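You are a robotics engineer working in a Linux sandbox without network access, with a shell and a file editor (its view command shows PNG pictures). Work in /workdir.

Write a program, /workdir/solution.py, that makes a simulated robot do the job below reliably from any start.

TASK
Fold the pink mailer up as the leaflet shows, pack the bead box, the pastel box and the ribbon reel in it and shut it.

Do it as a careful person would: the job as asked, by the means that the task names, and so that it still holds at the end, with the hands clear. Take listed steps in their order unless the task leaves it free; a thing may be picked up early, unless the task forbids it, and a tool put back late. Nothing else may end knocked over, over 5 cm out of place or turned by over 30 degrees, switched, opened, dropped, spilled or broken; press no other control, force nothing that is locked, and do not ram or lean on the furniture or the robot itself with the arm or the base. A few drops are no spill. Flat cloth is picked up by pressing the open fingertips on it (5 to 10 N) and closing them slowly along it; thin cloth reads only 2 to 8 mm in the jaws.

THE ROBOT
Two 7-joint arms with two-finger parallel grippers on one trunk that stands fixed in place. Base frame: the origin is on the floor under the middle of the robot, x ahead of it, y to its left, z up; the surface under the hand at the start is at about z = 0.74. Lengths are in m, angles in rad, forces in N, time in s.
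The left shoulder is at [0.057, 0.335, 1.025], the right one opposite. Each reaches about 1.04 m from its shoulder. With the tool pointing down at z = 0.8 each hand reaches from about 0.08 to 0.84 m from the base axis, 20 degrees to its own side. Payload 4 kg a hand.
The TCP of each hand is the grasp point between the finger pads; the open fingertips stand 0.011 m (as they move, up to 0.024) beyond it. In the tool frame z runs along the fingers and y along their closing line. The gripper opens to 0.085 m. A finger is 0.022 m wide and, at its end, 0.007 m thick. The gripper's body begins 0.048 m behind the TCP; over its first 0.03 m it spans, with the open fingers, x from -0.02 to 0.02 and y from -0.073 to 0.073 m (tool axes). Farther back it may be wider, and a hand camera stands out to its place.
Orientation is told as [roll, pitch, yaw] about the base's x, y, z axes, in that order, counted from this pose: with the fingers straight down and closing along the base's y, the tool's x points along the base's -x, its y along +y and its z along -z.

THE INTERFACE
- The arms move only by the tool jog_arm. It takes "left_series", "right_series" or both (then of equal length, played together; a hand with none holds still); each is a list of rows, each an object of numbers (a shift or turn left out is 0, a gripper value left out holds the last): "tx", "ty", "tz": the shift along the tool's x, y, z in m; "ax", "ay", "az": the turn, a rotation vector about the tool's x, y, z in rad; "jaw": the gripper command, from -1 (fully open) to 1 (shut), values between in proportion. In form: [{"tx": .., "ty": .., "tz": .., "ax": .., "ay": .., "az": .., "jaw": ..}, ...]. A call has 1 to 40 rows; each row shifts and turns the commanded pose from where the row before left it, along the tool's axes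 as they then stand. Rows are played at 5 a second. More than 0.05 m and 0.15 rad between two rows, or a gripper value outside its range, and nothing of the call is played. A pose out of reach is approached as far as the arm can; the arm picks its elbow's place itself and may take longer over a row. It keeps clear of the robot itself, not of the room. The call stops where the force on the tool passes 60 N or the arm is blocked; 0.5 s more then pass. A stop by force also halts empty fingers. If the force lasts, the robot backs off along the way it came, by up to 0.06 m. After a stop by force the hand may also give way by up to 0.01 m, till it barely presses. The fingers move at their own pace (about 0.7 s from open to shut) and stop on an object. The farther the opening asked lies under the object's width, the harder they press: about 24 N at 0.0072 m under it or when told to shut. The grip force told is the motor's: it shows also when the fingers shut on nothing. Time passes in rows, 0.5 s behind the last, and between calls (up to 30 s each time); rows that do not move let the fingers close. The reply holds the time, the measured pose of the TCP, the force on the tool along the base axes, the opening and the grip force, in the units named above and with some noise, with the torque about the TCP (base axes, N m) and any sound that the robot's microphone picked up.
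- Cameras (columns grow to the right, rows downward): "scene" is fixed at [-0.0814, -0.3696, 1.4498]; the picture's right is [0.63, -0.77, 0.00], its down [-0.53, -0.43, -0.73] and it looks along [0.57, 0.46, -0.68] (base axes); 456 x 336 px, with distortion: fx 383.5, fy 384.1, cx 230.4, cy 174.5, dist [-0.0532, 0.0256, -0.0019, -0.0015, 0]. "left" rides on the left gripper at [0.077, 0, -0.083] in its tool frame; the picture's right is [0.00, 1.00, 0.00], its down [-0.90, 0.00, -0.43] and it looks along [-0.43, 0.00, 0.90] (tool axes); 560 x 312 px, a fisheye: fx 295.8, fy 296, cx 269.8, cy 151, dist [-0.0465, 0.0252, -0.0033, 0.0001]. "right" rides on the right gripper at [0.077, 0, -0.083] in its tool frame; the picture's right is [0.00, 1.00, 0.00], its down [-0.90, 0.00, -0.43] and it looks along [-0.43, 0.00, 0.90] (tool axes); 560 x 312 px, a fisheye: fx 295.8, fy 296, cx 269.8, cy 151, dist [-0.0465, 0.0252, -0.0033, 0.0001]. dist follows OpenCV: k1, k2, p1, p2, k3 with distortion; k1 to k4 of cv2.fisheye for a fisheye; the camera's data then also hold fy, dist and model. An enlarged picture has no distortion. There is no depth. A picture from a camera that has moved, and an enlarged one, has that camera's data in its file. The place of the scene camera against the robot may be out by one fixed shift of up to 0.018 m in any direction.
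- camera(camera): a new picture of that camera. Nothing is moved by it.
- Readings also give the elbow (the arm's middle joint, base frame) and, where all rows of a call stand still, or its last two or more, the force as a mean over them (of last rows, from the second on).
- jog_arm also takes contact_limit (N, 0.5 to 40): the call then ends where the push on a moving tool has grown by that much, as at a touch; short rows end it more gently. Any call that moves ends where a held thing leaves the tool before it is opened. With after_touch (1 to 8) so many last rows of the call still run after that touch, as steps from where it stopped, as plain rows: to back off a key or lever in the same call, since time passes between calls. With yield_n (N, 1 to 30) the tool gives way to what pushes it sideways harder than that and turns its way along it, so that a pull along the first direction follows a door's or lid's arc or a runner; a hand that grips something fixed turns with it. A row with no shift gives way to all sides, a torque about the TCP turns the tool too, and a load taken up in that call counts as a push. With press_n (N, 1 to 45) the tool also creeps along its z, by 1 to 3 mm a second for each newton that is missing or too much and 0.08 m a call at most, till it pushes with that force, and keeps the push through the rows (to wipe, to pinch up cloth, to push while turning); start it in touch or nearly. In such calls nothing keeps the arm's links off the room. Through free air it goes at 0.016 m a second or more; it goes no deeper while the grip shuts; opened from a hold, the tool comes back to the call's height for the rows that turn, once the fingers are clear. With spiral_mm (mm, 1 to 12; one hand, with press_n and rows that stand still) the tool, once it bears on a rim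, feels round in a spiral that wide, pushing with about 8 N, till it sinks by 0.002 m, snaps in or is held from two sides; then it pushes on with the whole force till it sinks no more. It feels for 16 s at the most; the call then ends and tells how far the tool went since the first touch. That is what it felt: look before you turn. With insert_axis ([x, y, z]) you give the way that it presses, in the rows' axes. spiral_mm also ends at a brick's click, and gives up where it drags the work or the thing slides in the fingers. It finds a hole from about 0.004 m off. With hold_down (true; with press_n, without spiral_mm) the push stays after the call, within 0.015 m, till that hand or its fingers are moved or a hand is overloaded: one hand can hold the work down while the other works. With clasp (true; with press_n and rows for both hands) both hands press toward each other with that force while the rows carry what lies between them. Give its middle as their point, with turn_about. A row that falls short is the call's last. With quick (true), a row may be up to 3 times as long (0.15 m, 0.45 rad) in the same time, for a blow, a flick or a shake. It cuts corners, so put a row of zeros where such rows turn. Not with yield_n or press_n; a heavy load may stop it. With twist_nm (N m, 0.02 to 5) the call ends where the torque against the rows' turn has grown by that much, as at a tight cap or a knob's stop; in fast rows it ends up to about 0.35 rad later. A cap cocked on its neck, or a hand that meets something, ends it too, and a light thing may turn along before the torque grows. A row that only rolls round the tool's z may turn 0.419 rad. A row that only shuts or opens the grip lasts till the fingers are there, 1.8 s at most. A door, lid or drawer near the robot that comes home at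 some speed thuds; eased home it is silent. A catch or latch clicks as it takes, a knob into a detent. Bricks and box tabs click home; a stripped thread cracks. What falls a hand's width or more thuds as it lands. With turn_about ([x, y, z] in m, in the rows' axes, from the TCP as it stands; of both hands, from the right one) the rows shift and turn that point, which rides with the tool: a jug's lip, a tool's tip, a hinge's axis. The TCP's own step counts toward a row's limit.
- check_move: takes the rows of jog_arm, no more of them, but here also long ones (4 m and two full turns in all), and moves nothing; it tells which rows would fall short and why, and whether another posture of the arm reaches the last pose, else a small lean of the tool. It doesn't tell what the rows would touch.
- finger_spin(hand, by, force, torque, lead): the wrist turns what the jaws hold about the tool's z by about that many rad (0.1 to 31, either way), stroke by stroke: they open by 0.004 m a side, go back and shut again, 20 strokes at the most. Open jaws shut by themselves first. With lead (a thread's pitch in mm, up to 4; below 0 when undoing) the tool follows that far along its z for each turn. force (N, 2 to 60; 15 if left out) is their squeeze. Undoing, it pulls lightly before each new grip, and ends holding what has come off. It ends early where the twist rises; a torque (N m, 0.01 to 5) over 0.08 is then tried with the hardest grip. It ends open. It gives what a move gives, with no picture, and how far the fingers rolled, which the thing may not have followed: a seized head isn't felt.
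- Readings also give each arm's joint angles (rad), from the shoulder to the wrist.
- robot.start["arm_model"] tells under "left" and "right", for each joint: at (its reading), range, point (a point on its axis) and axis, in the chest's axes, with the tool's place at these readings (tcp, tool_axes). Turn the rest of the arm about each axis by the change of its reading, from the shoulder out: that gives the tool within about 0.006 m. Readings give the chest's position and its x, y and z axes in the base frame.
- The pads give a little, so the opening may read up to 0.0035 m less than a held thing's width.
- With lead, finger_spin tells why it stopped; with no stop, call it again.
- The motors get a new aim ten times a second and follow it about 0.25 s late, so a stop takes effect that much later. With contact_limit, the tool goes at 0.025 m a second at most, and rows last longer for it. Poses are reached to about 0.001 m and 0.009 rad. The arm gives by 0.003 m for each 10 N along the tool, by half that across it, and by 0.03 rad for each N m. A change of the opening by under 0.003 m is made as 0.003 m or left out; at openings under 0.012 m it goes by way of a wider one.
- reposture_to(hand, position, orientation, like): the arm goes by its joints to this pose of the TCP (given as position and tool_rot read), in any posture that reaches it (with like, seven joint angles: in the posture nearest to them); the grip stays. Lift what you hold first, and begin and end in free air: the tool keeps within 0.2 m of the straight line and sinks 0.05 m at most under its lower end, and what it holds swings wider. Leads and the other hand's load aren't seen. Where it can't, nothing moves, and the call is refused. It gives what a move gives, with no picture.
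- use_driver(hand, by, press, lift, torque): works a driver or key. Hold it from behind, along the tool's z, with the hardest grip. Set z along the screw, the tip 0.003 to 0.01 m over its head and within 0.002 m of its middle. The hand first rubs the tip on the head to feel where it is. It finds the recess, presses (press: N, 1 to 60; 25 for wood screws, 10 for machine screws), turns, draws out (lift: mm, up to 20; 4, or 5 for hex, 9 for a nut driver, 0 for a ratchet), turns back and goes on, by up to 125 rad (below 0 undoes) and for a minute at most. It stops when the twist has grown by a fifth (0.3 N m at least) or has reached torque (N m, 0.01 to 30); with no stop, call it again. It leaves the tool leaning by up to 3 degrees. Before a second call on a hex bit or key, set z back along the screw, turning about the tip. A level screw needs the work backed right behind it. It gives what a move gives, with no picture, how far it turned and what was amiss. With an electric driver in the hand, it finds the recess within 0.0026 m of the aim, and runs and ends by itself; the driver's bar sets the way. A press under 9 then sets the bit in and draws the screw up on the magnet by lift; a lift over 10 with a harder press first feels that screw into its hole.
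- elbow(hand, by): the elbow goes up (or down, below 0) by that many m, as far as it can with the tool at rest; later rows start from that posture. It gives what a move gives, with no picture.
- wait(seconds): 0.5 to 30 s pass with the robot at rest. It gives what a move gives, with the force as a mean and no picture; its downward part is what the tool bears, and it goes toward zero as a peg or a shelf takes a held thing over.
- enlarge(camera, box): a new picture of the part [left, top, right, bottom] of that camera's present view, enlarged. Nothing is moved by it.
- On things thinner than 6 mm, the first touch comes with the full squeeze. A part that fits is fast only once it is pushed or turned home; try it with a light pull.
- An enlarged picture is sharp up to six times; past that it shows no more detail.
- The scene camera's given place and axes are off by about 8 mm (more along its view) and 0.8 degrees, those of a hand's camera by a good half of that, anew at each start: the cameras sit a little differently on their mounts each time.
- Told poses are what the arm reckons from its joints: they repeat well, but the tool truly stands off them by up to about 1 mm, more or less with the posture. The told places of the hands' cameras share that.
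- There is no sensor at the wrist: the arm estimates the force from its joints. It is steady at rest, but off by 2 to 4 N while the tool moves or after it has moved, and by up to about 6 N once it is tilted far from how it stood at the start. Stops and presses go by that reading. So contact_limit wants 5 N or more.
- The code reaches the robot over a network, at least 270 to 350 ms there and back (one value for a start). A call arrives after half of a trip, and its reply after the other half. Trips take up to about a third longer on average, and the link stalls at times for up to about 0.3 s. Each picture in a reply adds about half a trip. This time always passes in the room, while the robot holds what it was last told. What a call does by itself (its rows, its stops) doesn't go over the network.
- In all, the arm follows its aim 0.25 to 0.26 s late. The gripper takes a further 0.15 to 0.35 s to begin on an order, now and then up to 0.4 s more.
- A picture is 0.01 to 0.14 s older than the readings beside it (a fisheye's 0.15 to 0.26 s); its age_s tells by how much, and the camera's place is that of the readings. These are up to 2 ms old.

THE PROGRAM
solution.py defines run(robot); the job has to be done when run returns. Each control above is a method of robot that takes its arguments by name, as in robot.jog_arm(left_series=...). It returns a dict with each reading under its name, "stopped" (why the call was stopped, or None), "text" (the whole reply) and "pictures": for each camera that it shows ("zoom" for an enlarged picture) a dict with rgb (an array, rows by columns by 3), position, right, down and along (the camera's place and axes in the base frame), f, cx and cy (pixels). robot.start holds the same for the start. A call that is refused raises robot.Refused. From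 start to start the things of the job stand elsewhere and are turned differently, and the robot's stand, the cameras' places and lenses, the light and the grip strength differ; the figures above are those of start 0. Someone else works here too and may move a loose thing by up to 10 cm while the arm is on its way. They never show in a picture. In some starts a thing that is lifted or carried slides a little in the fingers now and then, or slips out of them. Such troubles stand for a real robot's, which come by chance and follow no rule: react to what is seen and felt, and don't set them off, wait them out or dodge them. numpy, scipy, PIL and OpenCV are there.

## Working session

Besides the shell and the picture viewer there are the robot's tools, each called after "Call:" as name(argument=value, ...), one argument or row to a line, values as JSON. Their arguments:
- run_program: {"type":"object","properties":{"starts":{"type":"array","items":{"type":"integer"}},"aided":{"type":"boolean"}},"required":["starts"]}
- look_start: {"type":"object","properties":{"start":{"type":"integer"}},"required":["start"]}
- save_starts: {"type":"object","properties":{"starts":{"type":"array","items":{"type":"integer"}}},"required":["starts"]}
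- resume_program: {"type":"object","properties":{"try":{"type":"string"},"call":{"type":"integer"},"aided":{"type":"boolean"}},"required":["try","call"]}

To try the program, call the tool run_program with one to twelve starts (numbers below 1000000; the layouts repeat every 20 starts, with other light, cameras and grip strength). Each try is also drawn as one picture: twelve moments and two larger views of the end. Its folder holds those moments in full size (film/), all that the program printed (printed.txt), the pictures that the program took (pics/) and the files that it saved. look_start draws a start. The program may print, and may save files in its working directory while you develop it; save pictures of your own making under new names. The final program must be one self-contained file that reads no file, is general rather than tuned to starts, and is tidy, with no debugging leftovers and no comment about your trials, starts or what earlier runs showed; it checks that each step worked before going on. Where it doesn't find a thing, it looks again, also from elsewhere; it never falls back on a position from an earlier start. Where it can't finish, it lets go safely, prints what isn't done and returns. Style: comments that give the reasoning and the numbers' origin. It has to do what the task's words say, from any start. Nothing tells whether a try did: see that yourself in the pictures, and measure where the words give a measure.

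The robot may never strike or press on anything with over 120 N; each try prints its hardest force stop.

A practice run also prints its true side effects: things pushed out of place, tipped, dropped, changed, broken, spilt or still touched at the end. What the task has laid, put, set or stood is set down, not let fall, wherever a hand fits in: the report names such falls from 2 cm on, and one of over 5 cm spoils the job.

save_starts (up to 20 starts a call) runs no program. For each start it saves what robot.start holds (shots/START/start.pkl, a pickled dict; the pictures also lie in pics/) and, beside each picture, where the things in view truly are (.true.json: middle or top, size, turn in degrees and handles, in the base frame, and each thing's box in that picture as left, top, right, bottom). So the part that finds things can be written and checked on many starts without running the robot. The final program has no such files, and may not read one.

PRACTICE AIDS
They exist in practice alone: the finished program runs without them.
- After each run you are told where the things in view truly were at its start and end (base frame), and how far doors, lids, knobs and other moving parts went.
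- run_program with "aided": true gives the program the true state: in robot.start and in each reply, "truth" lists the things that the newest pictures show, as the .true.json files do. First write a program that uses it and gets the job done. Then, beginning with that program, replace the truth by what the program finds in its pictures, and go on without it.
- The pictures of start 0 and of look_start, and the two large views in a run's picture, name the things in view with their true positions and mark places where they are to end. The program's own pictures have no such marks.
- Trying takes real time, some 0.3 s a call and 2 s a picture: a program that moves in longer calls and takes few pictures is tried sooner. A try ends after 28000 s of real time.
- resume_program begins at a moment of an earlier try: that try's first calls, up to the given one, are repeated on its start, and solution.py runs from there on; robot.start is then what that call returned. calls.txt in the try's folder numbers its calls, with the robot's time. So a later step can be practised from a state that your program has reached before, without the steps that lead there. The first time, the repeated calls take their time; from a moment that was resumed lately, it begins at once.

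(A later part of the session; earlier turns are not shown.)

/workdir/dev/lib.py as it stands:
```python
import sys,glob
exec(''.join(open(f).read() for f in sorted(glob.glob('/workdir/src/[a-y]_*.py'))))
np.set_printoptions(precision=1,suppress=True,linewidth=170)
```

```bash
cd /workdir; cat src/c_fold.py
```

```text
# ---------------------------------------------------------------------------------------------
# The moves
#
# Poses are in the mailer's frame and written for its left side: "own" is the hand of the side
# being worked on, "other" the opposite one.
# ---------------------------------------------------------------------------------------------

REST = pose(-30, 215, 170, 45, (0, 10))
BEFORE = pose(-90, -25, 250)
PINCH = pose(-WALL_X, -30, 42, -90, (0, -25))


class Folding:
    def __init__(self, robot):
        self.arms = Arms(robot)
        self.box = None
        self.side = 1
        self.clicks = {h: 0 for h in HANDS}
        self.pressed = False

    def hand(self, role):
        own = "left" if self.side == 1 else "right"
        return own if role == "own" else OTHER[own]

    def ways(self, roles):
        return {self.hand(r): [self.box.base(p, self.side) for p in way] for r, way in roles.items()}

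    def aim(self, role):
        return self.box.local(self.arms.aim[self.hand(role)], self.side)

    def at(self, role):
        return self.box.local(self.arms.at[self.hand(role)], self.side)

    def go(self, step=40, **roles):
        """A move that ends in free air."""
        self.arms.travel(self.ways(roles), step)

    def work(self, step=20, **roles):
        """A move that ends against the card."""
        stopped = self.arms.play(self.ways(roles), step)
        if stopped:
            raise Trouble("a move was stopped: " + stopped)

    def touch(self, role, depth=25):
        """Lowers a hand till it touches; returns its height there."""
        if not self.arms.feel(self.hand(role), self.box.base(shifted(self.aim(role), z=-depth), self.side)):
            raise Trouble("nothing was felt under the hand")
        return self.at(role)[2]

    def hold(self, role, newtons):
        self.touch(role)
        self.arms.press(self.hand(role), newtons)

    def let_go(self, role, rise=30):
        self.go(**{role: [shifted(self.aim(role), z=rise)]})

    def slide_blank(self, stops):
        """Slides the flat blank with a fingertip in each of two opposite inside corners."""
        box = self.box
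        middle = (box.yaw + stops[-1][2]) / 2
        sx, sy = cage_corner(middle)
        grips = {}
        for role, s in (("own", 1), ("other", -1)):
            quarter = round((30 * s - middle) / 90)
            half = (7, 11) if quarter % 2 else (11, 7)
            grips[role] = lambda out, z, s=s, q=quarter, h=half: pose(
                s * sx * (60 + h[0] + out), s * sy * (144 + h[1] + out), z, 90 * q)
        self.go(**{r: [g(12, 120), g(12, 24)] for r, g in grips.items()})
        height = {r: self.touch(r, 36) - 0.5 for r in grips}
        if max(height.values()) > 1.5:
            raise Trouble("a finger came down on something")
        self.work(step=3, **{r: [g(12, height[r]), g(0.6, height[r])] for r, g in grips.items()})
        way = [Mailer(*stop, box.table) for stop in stops]
        self.arms.play({self.hand(r): [m.base(g(0.6, height[r])) for m in way] for r, g in grips.items()}, step=5)
        box.x, box.y, box.yaw = stops[-1]
        self.go(**{r: [g(4, height[r] + 1), g(4, 30), g(4, 150)] for r, g in grips.items()})

    def front_wall(self):
        y, width = 30, LID_X - WALL_X

        def edge(x, z, tilt=0):
            return with_point((-11, 0, 0), (x, y, z), 0, (-tilt, 0))

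        def lift(bite, step):
            reach = width - bite
            return [edge(-WALL_X - reach * cos(a), table + reach * sin(a), 0.3 * a) for a in range(0, 41, step)]

        def push(a):
            point, normal = outer_face("front", -WALL_X - 45, y, {"front": a})
            return touching(point, normal, 0, ramp(a, (50, 110, 170), ((-12, 5), (-14, 15), (-18, 15))))

        def braced():
            return (idle - self.arms.force[self.hand("own")]) @ yawed(self.box.yaw)[:, 0]

        holder = pose(42, y, CARD + 14, -130, (25.3, -21.2))
        above = pose(60, -100, 150, -90)
        self.go(own=[edge(-LID_X - 20, 150), edge(-LID_X - 7, 40), edge(-LID_X - 7, 9)],
                other=[above, shifted(holder, z=60), holder])
        idle = self.arms.force[self.hand("own")]
        self.hold("other", 28)
        held, place = self.at("other"), copy.copy(self.box)
        table = self.touch("own")
        if table > 2 or held[2] < table + 2:
            raise Trouble("the blank is not where it was seen")
        creased = self.box.folds.get("front", 0) > 8
        for attempt in range(5):
            bite = 8
            self.work(step=4, own=[edge(-LID_X + bite, table - 0.5)])
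            if not creased:
                bite += np.clip(0.8 * (15 + attempt - braced()), -2, 5)
                self.work(step=4, own=[edge(-LID_X + bite, table - 0.5)])
                self.note("bite %.1f braced %.1f" % (bite, braced()))
            self.work(step=8, own=lift(bite, 8 if creased else 4))
            self.note("lift braced %.1f" % braced())
            if creased and braced() < 9:
                break
            creased = creased or braced() > 7
            self.box.x, self.box.y, _ = place.point((self.at("other") - held)[:3])
            self.go(own=[edge(-LID_X - 12, 35, 6), edge(-LID_X - 12, 12), edge(-LID_X - 7, table + 0.3)])
        else:
            raise Trouble("the front wall's edge slips off the finger")
        self.work(own=[push(a) for a in (55, 75, 95, 115, 130, 141)])
        self.arms.wait(9)
        self.go(own=[push(a) for a in (120, 100, 80, 65)] + [shifted(push(65), x=-5, z=90)])
        self.go(other=[shifted(self.aim("other"), z=60), above])
        self.box.folds["front"] = 81

    def pinch_front(self, grip=PINCH, **also):
        """The other hand takes the front wall beside the thumb notch."""
        lean = RIM / 2 * cos(self.box.folds["front"])
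        near = shifted(grip, x=-lean)
        self.go(other=[BEFORE, shifted(near, x=-10, z=90, gap=45), shifted(near, z=45, gap=45), shifted(near, gap=45)], **also)
        self.work(other=[near] * 3 + [grip])
        self.arms.holding[self.hand("other")] = 1.2
        self.arms.check_grips()

    def carry(self, x, y):
        """Slides the mailer to another place by its front wall."""
        self.pinch_front()
        self.box.x, self.box.y, self.box.yaw = x, y, 0
        self.work(other=[PINCH])
        self.unpinch()

    def unpinch(self):
        self.arms.holding.pop(self.hand("other"), None)
        opened = shifted(self.aim("other"), x=-4, gap=40)
        self.go(other=[shifted(opened, x=4)] * 3 + [opened, shifted(opened, z=45), shifted(opened, x=-15, z=85)])

    def back_wall(self):
        def behind(a):
            point, normal = outer_face("tuck", 252, 57, {"back": a})
            lean = ramp(a, (15, 50, 90, 150), ((0, 70), (10, 68), (18, 58), (5, 35)))
            return touching(point, normal, 25, lean)

        def on(r, y, a, lean):
            return touching(*outer_face("back", WALL_X + r, y, {"back": a}), 25, lean)

        def down(a):
            return on(40 / cos(180 - a), 0, a, (12, 8))

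        aside = pose(30, 200, 180, 25, (0, 30))
        start = self.box.folds.get("back", 0) - 12
        if start < 10:
            under = pose(248, 57, 48, 25, (0, 70))
            grip = pose(*PINCH[:4])
            rolled = shifted(swung(grip, vec(0, 0, 0), (1, 0, 0), 25), y=-15, z=125)
            self.pinch_front(grip, own=[aside])
            self.go(own=[shifted(under, y=110, z=80), shifted(under, y=100)])
            self.work(other=[shifted(grip, z=30), rolled])
            self.note("lifted")
            self.work(own=[under])
            self.work(other=[shifted(grip, z=60), shifted(grip, z=1)])
            self.note("lowered")
            self.unpinch()
        else:
            self.go(own=[aside, shifted(behind(start), y=130), behind(start)], other=[BEFORE])
        holder = pose(-15, -45, 32, 0, (-5, -35))
        self.go(other=[shifted(holder, z=70), holder])
        self.work(step=6, other=[shifted(holder, z=-18)])
        self.hold("other", 20)
        self.work(own=[behind(a) for a in range(25, 101, 15) if a > start], step=30)
        self.note("100")
        self.go(own=[behind(a) for a in range(85, 39, -15)])
        holder = pose(-5, -145, CARD + 16, 0, (0, -35))
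        self.let_go("other")
        self.go(other=[holder])
        self.hold("other", 20)
        self.work(own=[behind(a) for a in range(55, 131, 15)] + [on(170, 35, 130, (14, 20)), down(132)], step=30)
        self.work(own=[down(self.BACK)], step=4)
        for _ in range(3):
            short = self.at("own")[2] - down(self.BACK)[2]
            self.work(own=[shifted(self.aim("own"), z=-np.clip(short, -3, 4))], step=3)
            self.arms.wait(1.5)
        self.note(f"short {short:.1f}")
        self.go(own=[down(132), on(60, 10, 126, (12, 10)), on(170, 35, 124, (14, 20))] + [behind(a) for a in (120, 105, 90, 80)]
                + [shifted(behind(80), y=130), pose(90, 230, 150, 25, (10, 35))])
        self.let_go("other", 110)
        self.box.folds.update({"back": 88, "left back ear": -16, "right back ear": -16})

    def ears(self):
        def push(wall, a):
            name = "left %s ear" % wall
            x = (WALL_X + 16) * (1 if wall == "back" else -1)
            point, normal = outer_face(name, x, EAR_Y + 42, {wall: 90, name: a})
            leans = {"back": ((25, 44), (0, 48), (-15, 35), (-20, 15)), "front": ((-8, 0), (-8, 15), (0, 30), (8, 25))}
            return touching(point, normal, 0, ramp(a, (0, 45, 90, 160), leans[wall]))

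        self.pinch_front()
        for wall in ("back", "front"):
            first = push(wall, -18 if wall == "front" else -48)
            if wall == "back":
                self.go(own=[shifted(first, x=-20, y=90, z=70), shifted(first, y=45, z=8), first])
            else:
                self.go(own=[pose(-20, 140, 90, 0, (0, 15)), shifted(first, z=70), first])
            self.work(own=[push(wall, a) for a in range(-15, 166, 20)], step=12)
            self.go(own=[push(wall, a) for a in (140, 120, 100, 75)] + [shifted(push(wall, 75), y=35, z=40)])
            self.box.folds["%s %s ear" % (self.hand("own"), wall)] = 80
        self.note("ears")
        self.unpinch()

    def right_back_wall(self):
        def behind(a):
            return touching(*outer_face("left wing", LID_X + 60, 112, {"back": a}), 10, (18, 62))

        self.go(own=[pose(-10, 190, 120, 10, (10, 55)), shifted(behind(68), y=60), behind(68)])
        self.work(own=[behind(85), behind(94)], step=6)
        self.go(own=[behind(88), behind(82), shifted(behind(82), y=70)], step=8)
        self.note("upright")

    def side_wall(self):
        x = -8

        def face(outer, over, reach=40):
            folds = {"left outer": outer, "left top": min(over, 90), "left inner": max(over - 90, 0)}
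            return outer_face("left inner", x, INNER_Y + reach, folds)

        def astride(over, lean, slack, reach=40):
            point = face(90, over, reach)[0]
            gap = (OUTER_Y + 2 + slack - point[1]) / cos(lean)
            return with_point((0, -gap / 2, 0), point, 0, (0, lean), gap)

        def astride_shut(z, gap):
            return pose(x, 90, z, gap=gap)

        grip = swung(PINCH, vec(-WALL_X, 0, 0), (0, -1, 0), 3)
        own = self.hand("own")
        self.pinch_front()
        if self.box.folds["back"] != 90:
            self.right_back_wall()
        self.arms.heard = ""
        if self.box.folds.get(own + " inner", 0) < 25:
            under = pose(x, 192, 27, 15, (0, 56))
            self.go(own=[shifted(under, y=55, z=60), shifted(under, y=55)])
            self.work(other=[swung(grip, vec(0, -OUTER_Y, 0), (1, 0, 0), 15)])
            self.work(own=[under])
            self.work(other=[grip])
            self.note("under")
            self.work(own=[touching(*face(a, 0), 15 - a / 6, (0, ramp(a, (30, 60, 90), (56, 52, 40)))) for a in range(30, 91, 10)], step=15)
            self.work(own=[touching(*face(90, a), 0, (0, 40 - a / 4)) for a in (10, 20, 30, 40)], step=8)
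            self.work(own=[astride(55, 26, 8)] * 3 + [astride(a, 22, s) for a, s in ((65, 10), (75, 9), (85, 6), (95, 2))], step=6)
        else:
            def behind_wall(y, z, lean, gap):
                return with_point((0, gap / 2, 0), (x, y, z), 0, (0, lean), gap)

            self.go(own=[behind_wall(170, 90, 50, 80), behind_wall(160, 34, 50, 80)])
            self.work(other=[grip], own=[behind_wall(125, 38, 45, 75), behind_wall(105, 42, 32, 65), astride(95, 22, 2)], step=8)
        self.note("95")
        for a in range(105, 176, 10):
            reach = ramp(a, (95, 145, 175), (40, 48, 32))
            self.work(own=[astride(a, ramp(a, (95, 165), (20, 2)), 0.5, reach)] * 2, step=3)
        self.work(own=[astride_shut(z, 0) for z in (33, 34, 35, 36, 37)], step=3)
        self.note("shut gap %.1f" % self.at("own")[6])
        self.work(own=[astride_shut(28, 0)], step=2)
        self.work(own=[astride_shut(19, 0)], step=2)
        self.work(own=[astride_shut(18, 13)] * 3 + [astride_shut(12, 13)], step=2)
        self.go(own=[astride_shut(12, 30)] * 3 + [astride_shut(80, 30)] + [astride_shut(77, 0)] * 3)
        self.note("eased")
        self.arms.feel(self.hand("own"), self.box.base(astride_shut(55, 0), self.side), 15)
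        self.note("pressed")
        self.let_go("own", 60)
        self.clicks[own] += self.arms.heard.count("click")
        self.box.folds.update({own + " " + part: 90 for part in ("outer", "top", "inner")})
        if self.clicks[own] >= 2:
            self.box.folds.update({"front": 90, "back": 90, own + " front ear": 90, own + " back ear": 90})
        self.unpinch()

    def take(self, good, grip):
        """Grips a good and lifts it just over the others. The pose is in the base frame."""
        hand, width = self.hand("own"), grip[6]
        wide = min(width + 24, 85)
        opened = withdrawn(grip, tip_length(width) - tip_length(wide), wide)
        self.arms.travel({hand: [shifted(opened, z=45)] * 2 + [shifted(opened, z=22)]})
        if self.arms.feel(hand, opened, 8):
            raise Trouble("a finger came down on something")
        self.arms.play({hand: [shifted(grip, gap=width - 9)] * 3})
        self.note("gripped %.1f" % self.arms.at[hand][6])
        if abs(self.arms.at[hand][6] - width) > 4.5:
            raise Trouble("the %s is not square between the fingers" % good.name)
        self.arms.holding[hand] = width - 6
        good.place = None
        self.arms.travel({hand: [shifted(grip, z=32, gap=width - 9)]})

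    def set_down(self, down, play):
        """Lowers a held good till it touches, and lets go of it. The pose is in the base frame."""
        hand = self.hand("own")
        if not self.arms.feel(hand, shifted(down, z=-7)):
            raise Trouble("nothing was felt under what was to be set down")
        self.note("set down %.1f" % (self.arms.at[hand][2] - down[2]))
        del self.arms.holding[hand]
        loose = shifted(self.arms.at[hand], z=1.5, gap=down[6] + 9 + 2 * play)
        self.arms.travel({hand: [loose] * 3 + [withdrawn(loose, 28)]})

    def round_the_lid(self, hand, p):
        """The way from a pose (base frame) to beside the box, clear of its walls and of the lid's wings."""
        ahead, side = p[0] - self.box.x, SIDE[hand]
        out = (280 if ahead > -20 else 180) - (p[1] - self.box.y) * side
        return [shifted(p, y=max(out, 0) * side), shifted(p, x=-20 - ahead, y=out * side)]

    def put_in(self, good):
        level = good.grip(good.berth, CARD, 0, good.lean, good.width - 9)
        down = swung(level, vec(*good.berth, CARD), (1, 0, 0), good.tilt)
        down = mirrored(shifted(down, z=good.width / 2 * abs(sin(good.tilt))), self.side)

        def carried(x, y, z):
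            return pose(x, y, z, 0, (good.lean, 0), down[6])

        hand = self.hand("own")
        way = [self.box.local(p, self.side) for p in self.round_the_lid(hand, self.arms.aim[hand])]
        self.go(own=way + [carried(*way[-1][:2], 42), carried(-15, 170, 42), carried(-15, 150, 95), carried(0, 70, 95),
                           shifted(down, x=-8, z=80), shifted(down, x=-2, z=42)])
        self.set_down(self.box.base(down, self.side), 4)
        self.go(own=[shifted(self.aim("own"), x=-15, z=75), pose(-40, 60, 170)])

    def tuck(self):
        crease = vec(WALL_X, 0, CARD / 2 + TUCK_X - WALL_X)

        def rolled(a):
            return swung(pose(WALL_X, 55, crease[2] + 25, 270, (0, 82)), crease, (0, -1, 0), a)

        wide = shifted(rolled(0), x=8, gap=70)
        self.go(own=[pose(20, 220, 220, 270, (0, 45), 70), shifted(wide, y=90), wide])
        self.work(own=[shifted(wide, gap=0)] * 4 + [rolled(0)])
        self.note("tuck gripped %.1f" % self.at("own")[6])
        self.work(own=[rolled(a) for a in range(10, 111, 10)])
        self.work(own=[rolled(a) for a in range(100, 54, -15)])
        opened = shifted(rolled(55), gap=40)
        self.go(own=[opened] * 3 + [shifted(opened, y=130)])
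        self.box.folds["tuck"] = 55

    def wing(self):
        def push(a):
            point, normal = outer_face("left wing", LID_X + 40, WING_Y + 35, {"back": 90, "left wing": a})
            return touching(point, normal, 10, ramp(a, (0, 45, 90, 165), ((18, 62), (0, 62), (-15, 60), (-24, 56))))

        first = push(-35)
        self.go(own=[pose(30, 230, 170, 10, (0, 55)), shifted(first, y=50, z=10), first])
        self.work(own=[push(a) for a in range(-15, 166, 20)] + [push(168)], step=12)
        self.arms.wait(3)
        self.note("wing in")
        self.go(own=[push(a) for a in (145, 125, 105, 80)] + [shifted(push(80), y=60, z=20)])
        self.box.folds[self.hand("own") + " wing"] = 88

    def shut_lid(self):
        gap = 62

        def face(name, along, opening, tuck=0, y=0):
            return outer_face(name, TUCK_X + along, y, {"back": 90, "lid": 90 - opening, "tuck": tuck})

        def push(opening):
            return touching(*face("lid", -25, opening, y=-40), 10, ramp(opening, (35, 90), ((15, 35), (30, 48))))

        def vee(opening, tuck):
            front = face("tuck", 28, opening, tuck)[0]
            along = optimize.brentq(lambda s: np.linalg.norm(face("lid", -s, opening)[0] - front) - gap, 0, 110)
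            rear = face("lid", -along, opening)[0]
            return pose(*(front + rear) / 2, 90, (np.degrees(np.arctan2(front[2] - rear[2], rear[0] - front[0])), 0), gap)

        def last(opening):
            return with_point((0, -42.5, 0), face("lid", -gap - 2, opening)[0], 90, (6, 0), 85)

        holder = with_point((0, -7, 0), (-33, -88, RIM + 8), 0, (0, -38))
        self.go(other=[BEFORE, shifted(holder, x=-20, y=-50, z=60), shifted(holder, y=-10, z=15), holder],
                own=[pose(70, 200, 200, 10, (20, 40)), shifted(push(102), x=15, y=170), shifted(push(102), x=15), push(102)])
        self.hold("other", 16)
        self.work(own=[push(a) for a in range(90, 35, -9)], step=12)
        self.note("lid 36")
        self.go(own=[push(50), push(62), push(72), shifted(push(72), x=10, y=40, z=55), pose(0, 45, 195, 90, (22, 0), gap)])
        backstop = touching(vec(WALL_X + CARD / 2 + 0.5, -2, 48), vec(1, 0, 0), 0, (26, -58))
        beside = [shifted(backstop, x=-10, y=-145, z=35), shifted(backstop, x=12, y=-115, z=10), shifted(backstop, x=8)]
        self.go(other=[shifted(holder, z=3), withdrawn(holder, 70)] + beside + [backstop])
        self.work(own=[vee(a, t) for a, t in ((54, 64), (46, 80), (40, 98), (35, 115))], step=10)
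        self.note("vee 35")
        self.work(own=[vee(a, 115) for a in (29, 23, 19)], step=5)
        self.note("vee 18")
        self.work(own=[last(19)] * 3 + [last(a) for a in (12, 6, 0, -3)], step=5)
        self.note("down")
        self.arms.wait(4)
        self.let_go("own", 70)
        self.go(other=beside[::-1] + [shifted(beside[0], y=-30, z=60)])
        self.box.folds.update({"lid": 87, "tuck": 90, "left wing": 90, "right wing": 90})

    def press_lid(self):
        self.go(other=[pose(-36, 0, RIM + 60), pose(-36, 0, RIM + 25)])
        self.arms.feel(self.hand("other"), self.box.base(pose(-36, 0, RIM - 3.5), self.side), 15)
        self.arms.wait(2)
        self.note("lid pressed %.1f" % self.at("other")[2])
        home = self.at("other")[2] < RIM + 2
        self.let_go("other", 60)
        if not home:
            raise Trouble("the lid does not go down")
        self.pressed = True
```

```bash
cd /workdir; cat src/d_job.py; cat dev/wrap.py; cat dev/m1.py; cat dev/mk.sh; cat dev/v1.py
```

```text
# ---------------------------------------------------------------------------------------------
# Making room
# ---------------------------------------------------------------------------------------------

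def cage_corner(yaw):
    """The blank's inside corner that lies farthest to the left at this turn."""
    return max(((sx, sy) for sx in (1, -1) for sy in (1, -1)), key=lambda c: (yawed(yaw) @ (71 * c[0], 151 * c[1], 0))[1])


def slide_stops(box, x, y):
    """The blank's way to (x, y) and yaw 0, in legs of a quarter turn at most.

    It is moved before it is turned, as only the goal is known to leave room for the lid to swing.
    Crosswise it stays 40 mm farther from the table's edge, to keep the near finger on the table.
    """
    start = vec(box.x, box.y, box.yaw)
    if abs(box.yaw) > 95:
        legs = [[start, vec(x + 40, y, box.yaw), vec(x + 40, y, np.sign(box.yaw) * 90)]]
        legs.append([legs[0][-1], vec(x, y, 0)])
    else:
        legs = [[start, vec(x + ramp(abs(box.yaw), (30, 90), (0, 40)), y, box.yaw), vec(x, y, 0)]]
    return [[a + (b - a) * t for a, b in zip(leg, leg[1:]) for t in np.linspace(0, 1, 11)[1:]] for leg in legs]


def taken_up(chart, box, flat, upright):
    """For each square of the map, how far it is from all that the card or a low hand will yet sweep."""
    swept = np.zeros(chart.points.shape[:2], np.uint8)

    def mark(points):
        cv2.fillPoly(swept, [np.round(chart.cells(points)[:, ::-1]).astype(np.int32)], 1)

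    def mark_band(near, far, half):
        mark(vec((near, -half), (far, -half), (far, half), (near, half)) + (0, upright[1]))

    if box.folds.get("back", 0) < 60:
        for stop in [(box.x, box.y, box.yaw)] + sum(slide_stops(box, *flat), []):
            blank = Mailer(*stop, 0)
            for *_, outline in PANELS.values():
                mark(blank.point(at_height(np.array(outline, float), 0)))
            mark(blank.point([(-100, -180, 0), (100, -180, 0), (100, 180, 0), (-100, 180, 0)]))
        mark_band(flat[0] - 150, flat[0], 165)
    mark_band(min(box.x, upright[0]) - 62, max(box.x, upright[0]) + 62, 230)
    mark_band(min(box.x, upright[0]) - 90, upright[0] + 135, 165)
    mark_band(upright[0] - 40, upright[0] + 25, 275)
    return ndimage.distance_transform_edt(swept == 0) * chart.CELL


# ---------------------------------------------------------------------------------------------
# The job
# ---------------------------------------------------------------------------------------------

class Job(Folding):
    def __init__(self, robot):
        super().__init__(robot)
        self.cameras = {h: Camera() for h in HANDS}
        self.goods = [Good("bead box", "blue", 56, 42, (24, 42), lean=-18, tilt=17),
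                      Good("ribbon reel", "red", 50, 50, (27, -29), lean=-18, tilt=-8, round_=True),
                      Good("pastel box", "green", 40, 70, (-28, -10))]
        self.bench = self.chart = self.flat = self.upright = self.looker = None

    def view(self, hand):
        return View(self.arms.picture(hand), self.cameras[hand])

    def overview(self, height=1080):
        """Both hands look down from three sides, which also tells a camera's shift from a thing's."""
        pictures = []
        for p in (pose(400, 130, height, 0, (22, 0)), pose(470, 160, height, 90, (0, 18)), pose(540, 130, height, 180, (-10, 0))):
            self.arms.travel({h: [mirrored(p, SIDE[h])] for h in HANDS})
            pictures += [(h, self.arms.picture(h)) for h in HANDS]
        self.arms.travel({h: [mirrored(pose(450, 250, 1020, 20), SIDE[h])] for h in HANDS})
        return pictures

    def views_around(self, height=1080):
        self.retire(*HANDS)
        return [View(p, self.cameras[h]) for h, p in self.overview(height)]

    def survey(self):
        for h in HANDS:
            self.arms.straighten(h, mirrored(pose(450, 250, 1000, 30), SIDE[h]))
        for height in (1080, 1040, 1100):
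            pictures = self.overview(height)
            for h, camera in self.cameras.items():
                camera.balance([p for hand, p in pictures if hand == h])
            views = [View(p, self.cameras[h]) for h, p in pictures]
            share, *guess = TableMap(views, 740).find_blank()

            def shape_of(values):
                self.cameras["left"].mount[:], self.cameras["right"].mount[:] = values[4:10], values[10:]
                return mailer_shape(Mailer(*values[:4]))

            values, fitting = fit_outline(views, "pink", shape_of, np.r_[guess, 740, np.zeros(12)],
                                          [30, 30, 10, 1] + [4, 4, 4, 0.4, 0.4, 0.4] * 2)
            shape_of(values)
            self.note("survey share %.2f fitting %d table %.1f" % (share, fitting, values[3]))
            if share > 0.4 and fitting > 400:
                break
        else:
            raise Trouble("the flat mailer was not found")
        self.box = Mailer(values[0], values[1], wrap(values[2]), values[3])
        self.chart = TableMap(views, self.box.table)
        self.bench = self.chart.find_bench()
        self.find_goods(views)

    def find_goods(self, views):
        """Updates the goods on the table, and returns those that were seen."""
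        shape = mailer_shape(self.box)
        chart = TableMap([v.without(shape) for v in views], self.box.table)
        allowed = (self.bench.inside(chart.points) > -10) & (self.bench.from_leaflet(chart.points) > 0)
        return [good for good in self.goods if not good.packed and find_good(good, chart, allowed)]

    def lying(self):
        return [good for good in self.goods if good.place is not None and not good.packed]

    def station(self, hand, p):
        """A pose beside the mailer that doesn't turn with it."""
        return Mailer(self.box.x, self.box.y, 0, self.box.table).base(p, SIDE[hand])

    def look(self, doubts=(), both_ways=False):
        """The other hand looks down on the mailer; updates it and the goods."""
        hand, own = self.hand("other"), self.hand("own")
        above = pose(10 if self.box.folds.get("back", 0) > 60 else -45, 25, 330)
        views = []
        for p in [pose(-40, 25, 330, 180)] * both_ways + [above]:
            self.arms.travel({hand: [self.station(hand, p)], own: [self.station(own, REST)]})
            views.append(self.view(hand))
        seen, misfit = track_mailer(views, self.box, doubts)
        self.note("look %s misfit %.3f" % (vec(seen.x, seen.y, seen.yaw), misfit), seen=seen)
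        if misfit > 0.1:
            views = self.views_around()
            seen, misfit = track_mailer(views, self.box, doubts)
            self.note("far look %s misfit %.3f" % (vec(seen.x, seen.y, seen.yaw), misfit), seen=seen)
            if misfit < 0.15:
                self.box = seen
            raise Trouble("the mailer is not as it was left")
        self.box, self.looker = seen, hand
        on_table = self.find_goods(views[-1:])
        if min(self.clicks.values()) >= 2:
            for good in self.goods:
                good.packed = good.packed or good not in on_table and lies_inside(good, views[-1], seen)

    def retire(self, *hands):
        """Takes hands up and to their own sides."""
        ways = {}
        for h in hands:
            p = self.arms.aim[h].copy()
            p[2], p[6] = max(p[2], self.box.table + 130), 0
            behind = p[0] > self.box.x + 70 and p[2] < self.box.table + 250
            ways[h] = [p] + (self.round_the_lid(h, p) if behind else []) + [self.station(h, REST)]
        self.arms.travel(ways)

    def back_off(self):
        """Sets down what is held, opens, and draws the hands out along their fingers."""
        arms = self.arms
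        held, arms.holding = arms.holding, {}
        for hand in sorted((self.hand("own"), self.hand("other")), key=lambda h: h in held):
            if hand in held:
                arms.feel(hand, shifted(arms.aim[hand], z=self.box.table - arms.aim[hand][2]))
            p = arms.at[hand]
            if p[2] < self.box.table + 240:
                gap = min(p[6] + 16, 85) if p[6] > 1.5 else 0
                out = withdrawn(p, 70, gap)
                arms.play({hand: [shifted(p, z=1, gap=gap)] * 3 + [out, shifted(out, z=40)]}, step=15)
        self.retire(*HANDS)

    # Handling the goods

    def strain(self, p, good):
        """How awkward a pose is: turned from the wrist's easy yaw, at the end of its reach, or near other things."""
        if not -30 <= p[3] * self.side <= 290:
            return np.inf
        shapes = [g.shape(*g.place, g.yaw, self.box.table) for g in self.lying() if g is not good]
        card = [r.mean(axis=0) + (r - r.mean(axis=0)) * k for r in mailer_shape(self.box)[1::2] for k in (0.3, 0.65, 1)]
        balls, radii = hand_balls(shifted(p, gap=min(p[6] + 24, 85)))
        room = np.minimum(cKDTree(np.vstack(sum(shapes, card))).query(balls)[0],
                          self.bench.from_leaflet(balls, balls[:, 2] - self.box.table)) - radii
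        span = wrist_span(p, self.side)
        return abs(p[3] * self.side - 25) + np.hypot(*p[4:6]) + 10 * max(285 - span, span - 690, 0) + 60 * max(4 - room.min(), 0)

    def best_grip(self, good, for_packing):
        return min(good.grips(self.box.table, for_packing), key=lambda p: self.strain(p, good))

    def hover(self, good, yaw, height):
        """A pose from which the camera sees a good beside the fingers, leaning as far as the reach needs."""
        upright = pose(*(good.place + 25 * vec(cos(yaw), sin(yaw))), self.box.table + height, yaw)
        outward = upright[:3] - SHOULDER * (1, self.side, 1)
        across = vec(-outward[1], outward[0], 0) / np.hypot(*outward[:2])
        leaning = [swung(upright, vec(*good.place, self.box.table), across, a) for a in (0, -8, 8, -16, 16, -24, 24)]
        return next((p for p in leaning if 285 < wrist_span(p, self.side) < 690), upright)

    def spot(self, good, for_packing):
        """Brings the hand of its side over a good, and looks till it lies where it was expected."""
        for attempt in range(6):
            if good.place is None and good not in self.find_goods(self.views_around(1080 - 20 * attempt)):
                continue
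            self.side = 1 if good.place[1] > self.box.y else -1
            hand, expected = self.hand("own"), good.place
            yaw = self.best_grip(good, for_packing)[3]
            high = self.hover(good, yaw, 130)
            way = self.round_the_lid(hand, high)[::-1] if high[0] > self.box.x - 20 else []
            self.retire(*HANDS)
            self.arms.travel({hand: way + [high, self.hover(good, yaw, 95)]})
            if good not in self.find_goods([self.view(hand)]):
                good.place = None
            elif np.linalg.norm(good.place - expected) < 25:
                self.note("%s at %s yaw %.0f fit %.2f" % (good.name, good.place, good.yaw, good.fit), good=good)
                return
        raise Trouble("the %s was not found" % good.name)

    def move_aside(self, good):
        """Puts a good on the nearest free place on its side where it is easily taken again."""
        self.spot(good, False)
        points, start, grip = self.chart.points, good.place, self.best_grip(good, False)
        room = np.minimum.reduce(
            [taken_up(self.chart, self.box, self.flat, self.upright) - 12, self.bench.inside(points) - 8,
             self.bench.from_leaflet(points) - 45, points[..., 0] - 300, 690 - points[..., 0], (points[..., 1] - self.box.y) * self.side - 120]
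            + [np.linalg.norm(points - g.place, axis=-1) - g.radius - 28 for g in self.lying() if g is not good]) - good.radius
        place = points.reshape(-1, 2)[(np.linalg.norm(points - start, axis=-1) - 50 * np.minimum(room, 0)).argmin()]
        moved = shifted(grip, *(place - start))
        turns = [swung(moved, vec(*place, 0), (0, 0, 1), a) for a in range(-150, 151, 30)]
        down = shifted(min(turns, key=lambda p: self.strain(p, good)), gap=grip[6] - 9)
        self.take(good, grip)
        self.arms.travel({self.hand("own"): [shifted(down, z=32), shifted(down, z=12)]})
        self.set_down(down, 8)
        good.place, good.yaw = place, good.yaw + down[3] - grip[3]
        self.arms.travel({self.hand("own"): [shifted(self.arms.aim[self.hand("own")], z=40)]})
        self.retire(self.hand("own"))

    def pack(self, good):
        self.spot(good, True)
        if self.strain(self.best_grip(good, True), good) > 450:
            self.move_aside(good)
            self.spot(good, True)
        self.take(good, self.best_grip(good, True))
        self.put_in(good)

    # The order of work

    def in_the_way(self, flat, upright):
        free = taken_up(self.chart, self.box, flat, upright)
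        return [good for good in self.lying() if self.chart.look_up(free, good.place[None])[0] < good.radius]

    def choose_place(self):
        """The blank lies with room for a finger before it and the leaflet behind; the box stands in easy reach."""
        x = min(self.bench.near + 165, self.bench.foot - END_X - 22)
        self.flat, self.upright = min(
            ((vec(x, y), vec(max(450, x), y)) for y in range(-60, 61, 10)),
            key=lambda places: len(self.in_the_way(*places)) + abs(places[0][1]) / 200 + 10 * (self.bench.inside(places[0] - (0, 180)) < 0))
        self.note("plan %s %s %s" % (self.flat, self.upright, [g.name for g in self.in_the_way(self.flat, self.upright)]))

    def set_right(self):
        """Deals with one thing that would hinder the next step, if there is any."""
        box = self.box
        place = self.upright if box.folds.get("back", 0) > 60 else self.flat
        astray = np.abs(vec(box.x, box.y) - place).max() > 16 or abs(box.yaw) > 5
        in_the_way = self.in_the_way(self.flat, self.upright) if min(self.clicks.values()) < 2 else []
        if in_the_way:
            self.move_aside(in_the_way[0])
        elif astray and box.folds.get("front", 0) < 30:
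            self.slide_blank(slide_stops(box, *place)[0])
        elif astray and box.folds["front"] > 65 and box.folds.get("lid", 0) < 20:
            self.carry(*place)
        else:
            return False
        return True

    def stage(self, what, side, step, done, doubts=(), both_ways=False):
        """Does a step, and does it over, till a look shows that it has worked."""
        tries = 0
        for _ in range(16):
            try:
                self.side = side
                if self.looker != self.hand("other"):
                    self.look(doubts if tries else (), both_ways and tries > 0)
                if done():
                    return
                if tries == 5:
                    break
                self.looker = None
                if not self.set_right():
                    tries += 1
                    step()
            except (Trouble, self.arms.robot.Refused) as trouble:
                print("Trouble with %s: %s." % (what, trouble))
                self.note("trouble: %s" % trouble)
                self.looker = None
                self.back_off()
        raise Trouble(what + " could not be done")

    def bent(self, least, *names):
        return lambda: all(self.box.folds.get(name, 0) > least for name in names)

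    def fold(self):
        self.stage("the front wall", 1, self.front_wall, self.bent(72, "front"), [{"front": a} for a in (3, 25, 50, 81)])
        self.stage("the back wall", 1, self.back_wall, self.bent(78, "back"), [{"back": a} for a in (3, 30, 58, 88)])
        for h in HANDS:
            ears = h + " front ear", h + " back ear"
            self.stage("the %s ears" % h, SIDE[h], self.ears, self.bent(55, *ears),
                       [dict(zip(ears, angles)) for angles in ((80, 5), (5, 80), (5, 5))], both_ways=True)
        for h in HANDS[::-1]:
            parts = h + " outer", h + " top", h + " inner"
            self.stage("the %s side wall" % h, SIDE[h], self.side_wall, lambda: self.clicks[h] >= 2 and self.box.folds[h + " outer"] > 80,
                       [dict(zip(parts, angles)) for angles in ((3, 3, 3), (45, 15, 3), (50, 45, 55))])

    def shut(self):
        def flaps():
            self.pinch_front()
            if self.box.folds.get("tuck", 0) < 35:
                self.tuck()
            if self.box.folds.get(self.hand("own") + " wing", 0) < 70:
                self.wing()
            self.unpinch()

        self.stage("the tuck flap and left wing", 1, flaps, lambda: self.bent(35, "tuck")() and self.bent(70, "left wing")(),
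                   [{"tuck": 3}, {"left wing": 3}, {"left wing": 45}])
        self.stage("the right wing", -1, flaps, self.bent(70, "right wing"), [{"right wing": 3}, {"right wing": 45}])
        self.stage("the lid", -1, lambda: self.press_lid() if self.box.folds.get("lid", 0) > 76 else self.shut_lid(),
                   lambda: self.pressed and self.box.folds["lid"] > 82, [{"lid": a, "tuck": 50} for a in (3, 30, 54)])

    def all(self):
        self.survey()
        self.choose_place()
        self.fold()
        for good in self.goods:
            side = -1 if good.place is None or good.place[1] > self.box.y else 1
            self.stage("the " + good.name, side, lambda: self.pack(good), lambda: good.packed)
        self.shut()
        self.retire(*HANDS)


import os, pickle
np.set_printoptions(precision=1, suppress=True, linewidth=170)
START = int(os.getcwd().split('start')[-1].split('_')[0]) if 'start' in os.getcwd() else 0
VAR = START // 20
def ab(n): return ''.join(w[0] for w in n.split()).upper() if n != 'lid' else 'LID'


class Dev(Job):
    BACK = 152
    def __init__(self, robot):
        super().__init__(robot)
        self.truth = {}; self.n = -1; self.shown = {}; self.rec = []
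        a = self.arms
        read = a.read
        def reading(reply):
            for t in reply.get('truth') or []:
                self.truth[t['name']] = t
            if False and reply.get('stopped') and 'as was asked' not in reply['stopped'] and 'left the tool' not in reply['stopped']: print('   STOP', self.n + 1, reply['stopped'][:110])
            r = read(reply); self.n += 1
            with open('log.txt', 'a') as f:
                f.write(f"{self.n} t={reply.get('clock')} " + ' | '.join(f"{h[0].upper()} aim {a.aim[h]} off {a.at[h]-a.aim[h]} f {a.force[h]} q {np.round(reply.get(h+'_joint angles', 0), 1)}" for h in HANDS) + ' | ' + self.state() + '\n      ' + ' / '.join(l for l in reply.get('text', '').split('\n') if not any(l.startswith(k) for k in ('left_', 'right_', 'left joints', 'right joints', 'chest', 'clock', 'truth')))[:400] + '\n')
            for h, p in (reply.get('pictures') or {}).items():
                if self.n > 0 and p and self.box: pickle.dump((h, p, self.cameras[h].mount, self.cameras[h].cast, vars(self.box), self.truth), open(f'view{self.n:03d}.pkl', 'wb'))
            return r
        a.read = reading
        reading(robot.start)

    def state(self):
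        m = self.truth.get('pink mailer')
        if not m: return ''
        return (f"M {m['centre'][0]*1000:.0f},{m['centre'][1]*1000:.0f},{m['centre'][2]*1000-741:.0f} y{wrap(m['yaw']+90):.0f} t{m['tilt']} | "
              + ' '.join(f"{ab(n[12:])}{t['now']:.0f}" for n, t in sorted(self.truth.items()) if 'now' in t and 'mailer' in n and abs(t['now']) > 2.5 and (abs(t['now'] - 90) > 4.6 or n.endswith(('lid', 'flap', 'back wall')))))

    def note(self, tag, seen=None, good=None):
        a = self.arms; f = lambda h: ','.join(f'{v:.0f}' for v in a.force[h])
        extra = ''
        if seen: extra = ' || ' + ' '.join(f'{ab(n)}{v:.0f}' for n, v in seen.folds.items() if v not in (0, 90))
        if good and good.name in self.truth: t = self.truth[good.name]; extra = f" || true {np.array(t['centre'])*1e3} {t['yaw']}"
        with open('notes.txt', 'a') as o:
            o.write(f"#{self.n} {tag} t={a.reply.get('clock')} fL {f('left')} fR {f('right')} | {self.state()}{extra}\n")
        with open(f'state{self.n:03d}.pkl', 'wb') as o:
            if seen: pickle.dump(dict(box=vars(seen), clicks=self.clicks, aim=a.aim, side=self.side, bench=vars(self.bench), cams={h: vars(c) for h, c in self.cameras.items()},
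                                 goods=[(g.place, g.yaw, g.packed) for g in self.goods], flat=getattr(self, 'flat', None), upright=getattr(self, 'upright', None)), o)
        if not seen: os.remove(f'state{self.n:03d}.pkl')


def guarded(robot, body):
    j = Dev(robot)
    try:
        body(j)
    except Trouble as e:
        import traceback
        print('TROUBLE', e, [f'{t.name}:{t.lineno}' for t in traceback.extract_tb(e.__traceback__)][2:]); j.note('at trouble')
def run(robot): guarded(robot, Job.all)
#!/bin/bash
# mk.sh main.py : builds solution.py for a dev run
cd /workdir; cat src/[a-y]_*.py dev/wrap.py dev/$1 > solution.py; python3 -m py_compile solution.py
# v1.py run n n n : pictures with masks and tracked outline
exec(open('/workdir/dev/lib.py').read())
import pickle
def get(run,n):
    h,p,m,c,b,T=pickle.load(open(f'/workdir/runs/{run}/view{int(n):03d}.pkl','rb'))
    cam=Camera(); cam.mount,cam.cast=m,c; box=Mailer(0,0,0,0); vars(box).update(b)
    return View(p,cam),box,T
if __name__=='__main__':
  ims=[]
  for n in sys.argv[2:]:
    v,box,T=get(sys.argv[1],n)
    rgb=np.array(v.picture['rgb'])[...,::-1].copy(); m=np.zeros_like(rgb)
    m[v.wood]=(0,120,180)
    for c,col in (('pink',(200,100,255)),('red',(0,0,255)),('green',(0,255,0)),('blue',(255,80,0))): m[v.colour[c]]=col
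    for r in mailer_shape(box)[::2]: cv2.polylines(m,[v.pixels(r).astype(np.int32)],True,(255,255,255),1)
    ims.append(np.hstack([rgb,m]))
  cv2.imwrite('/workdir/dev/a.png',np.vstack(ims))
```

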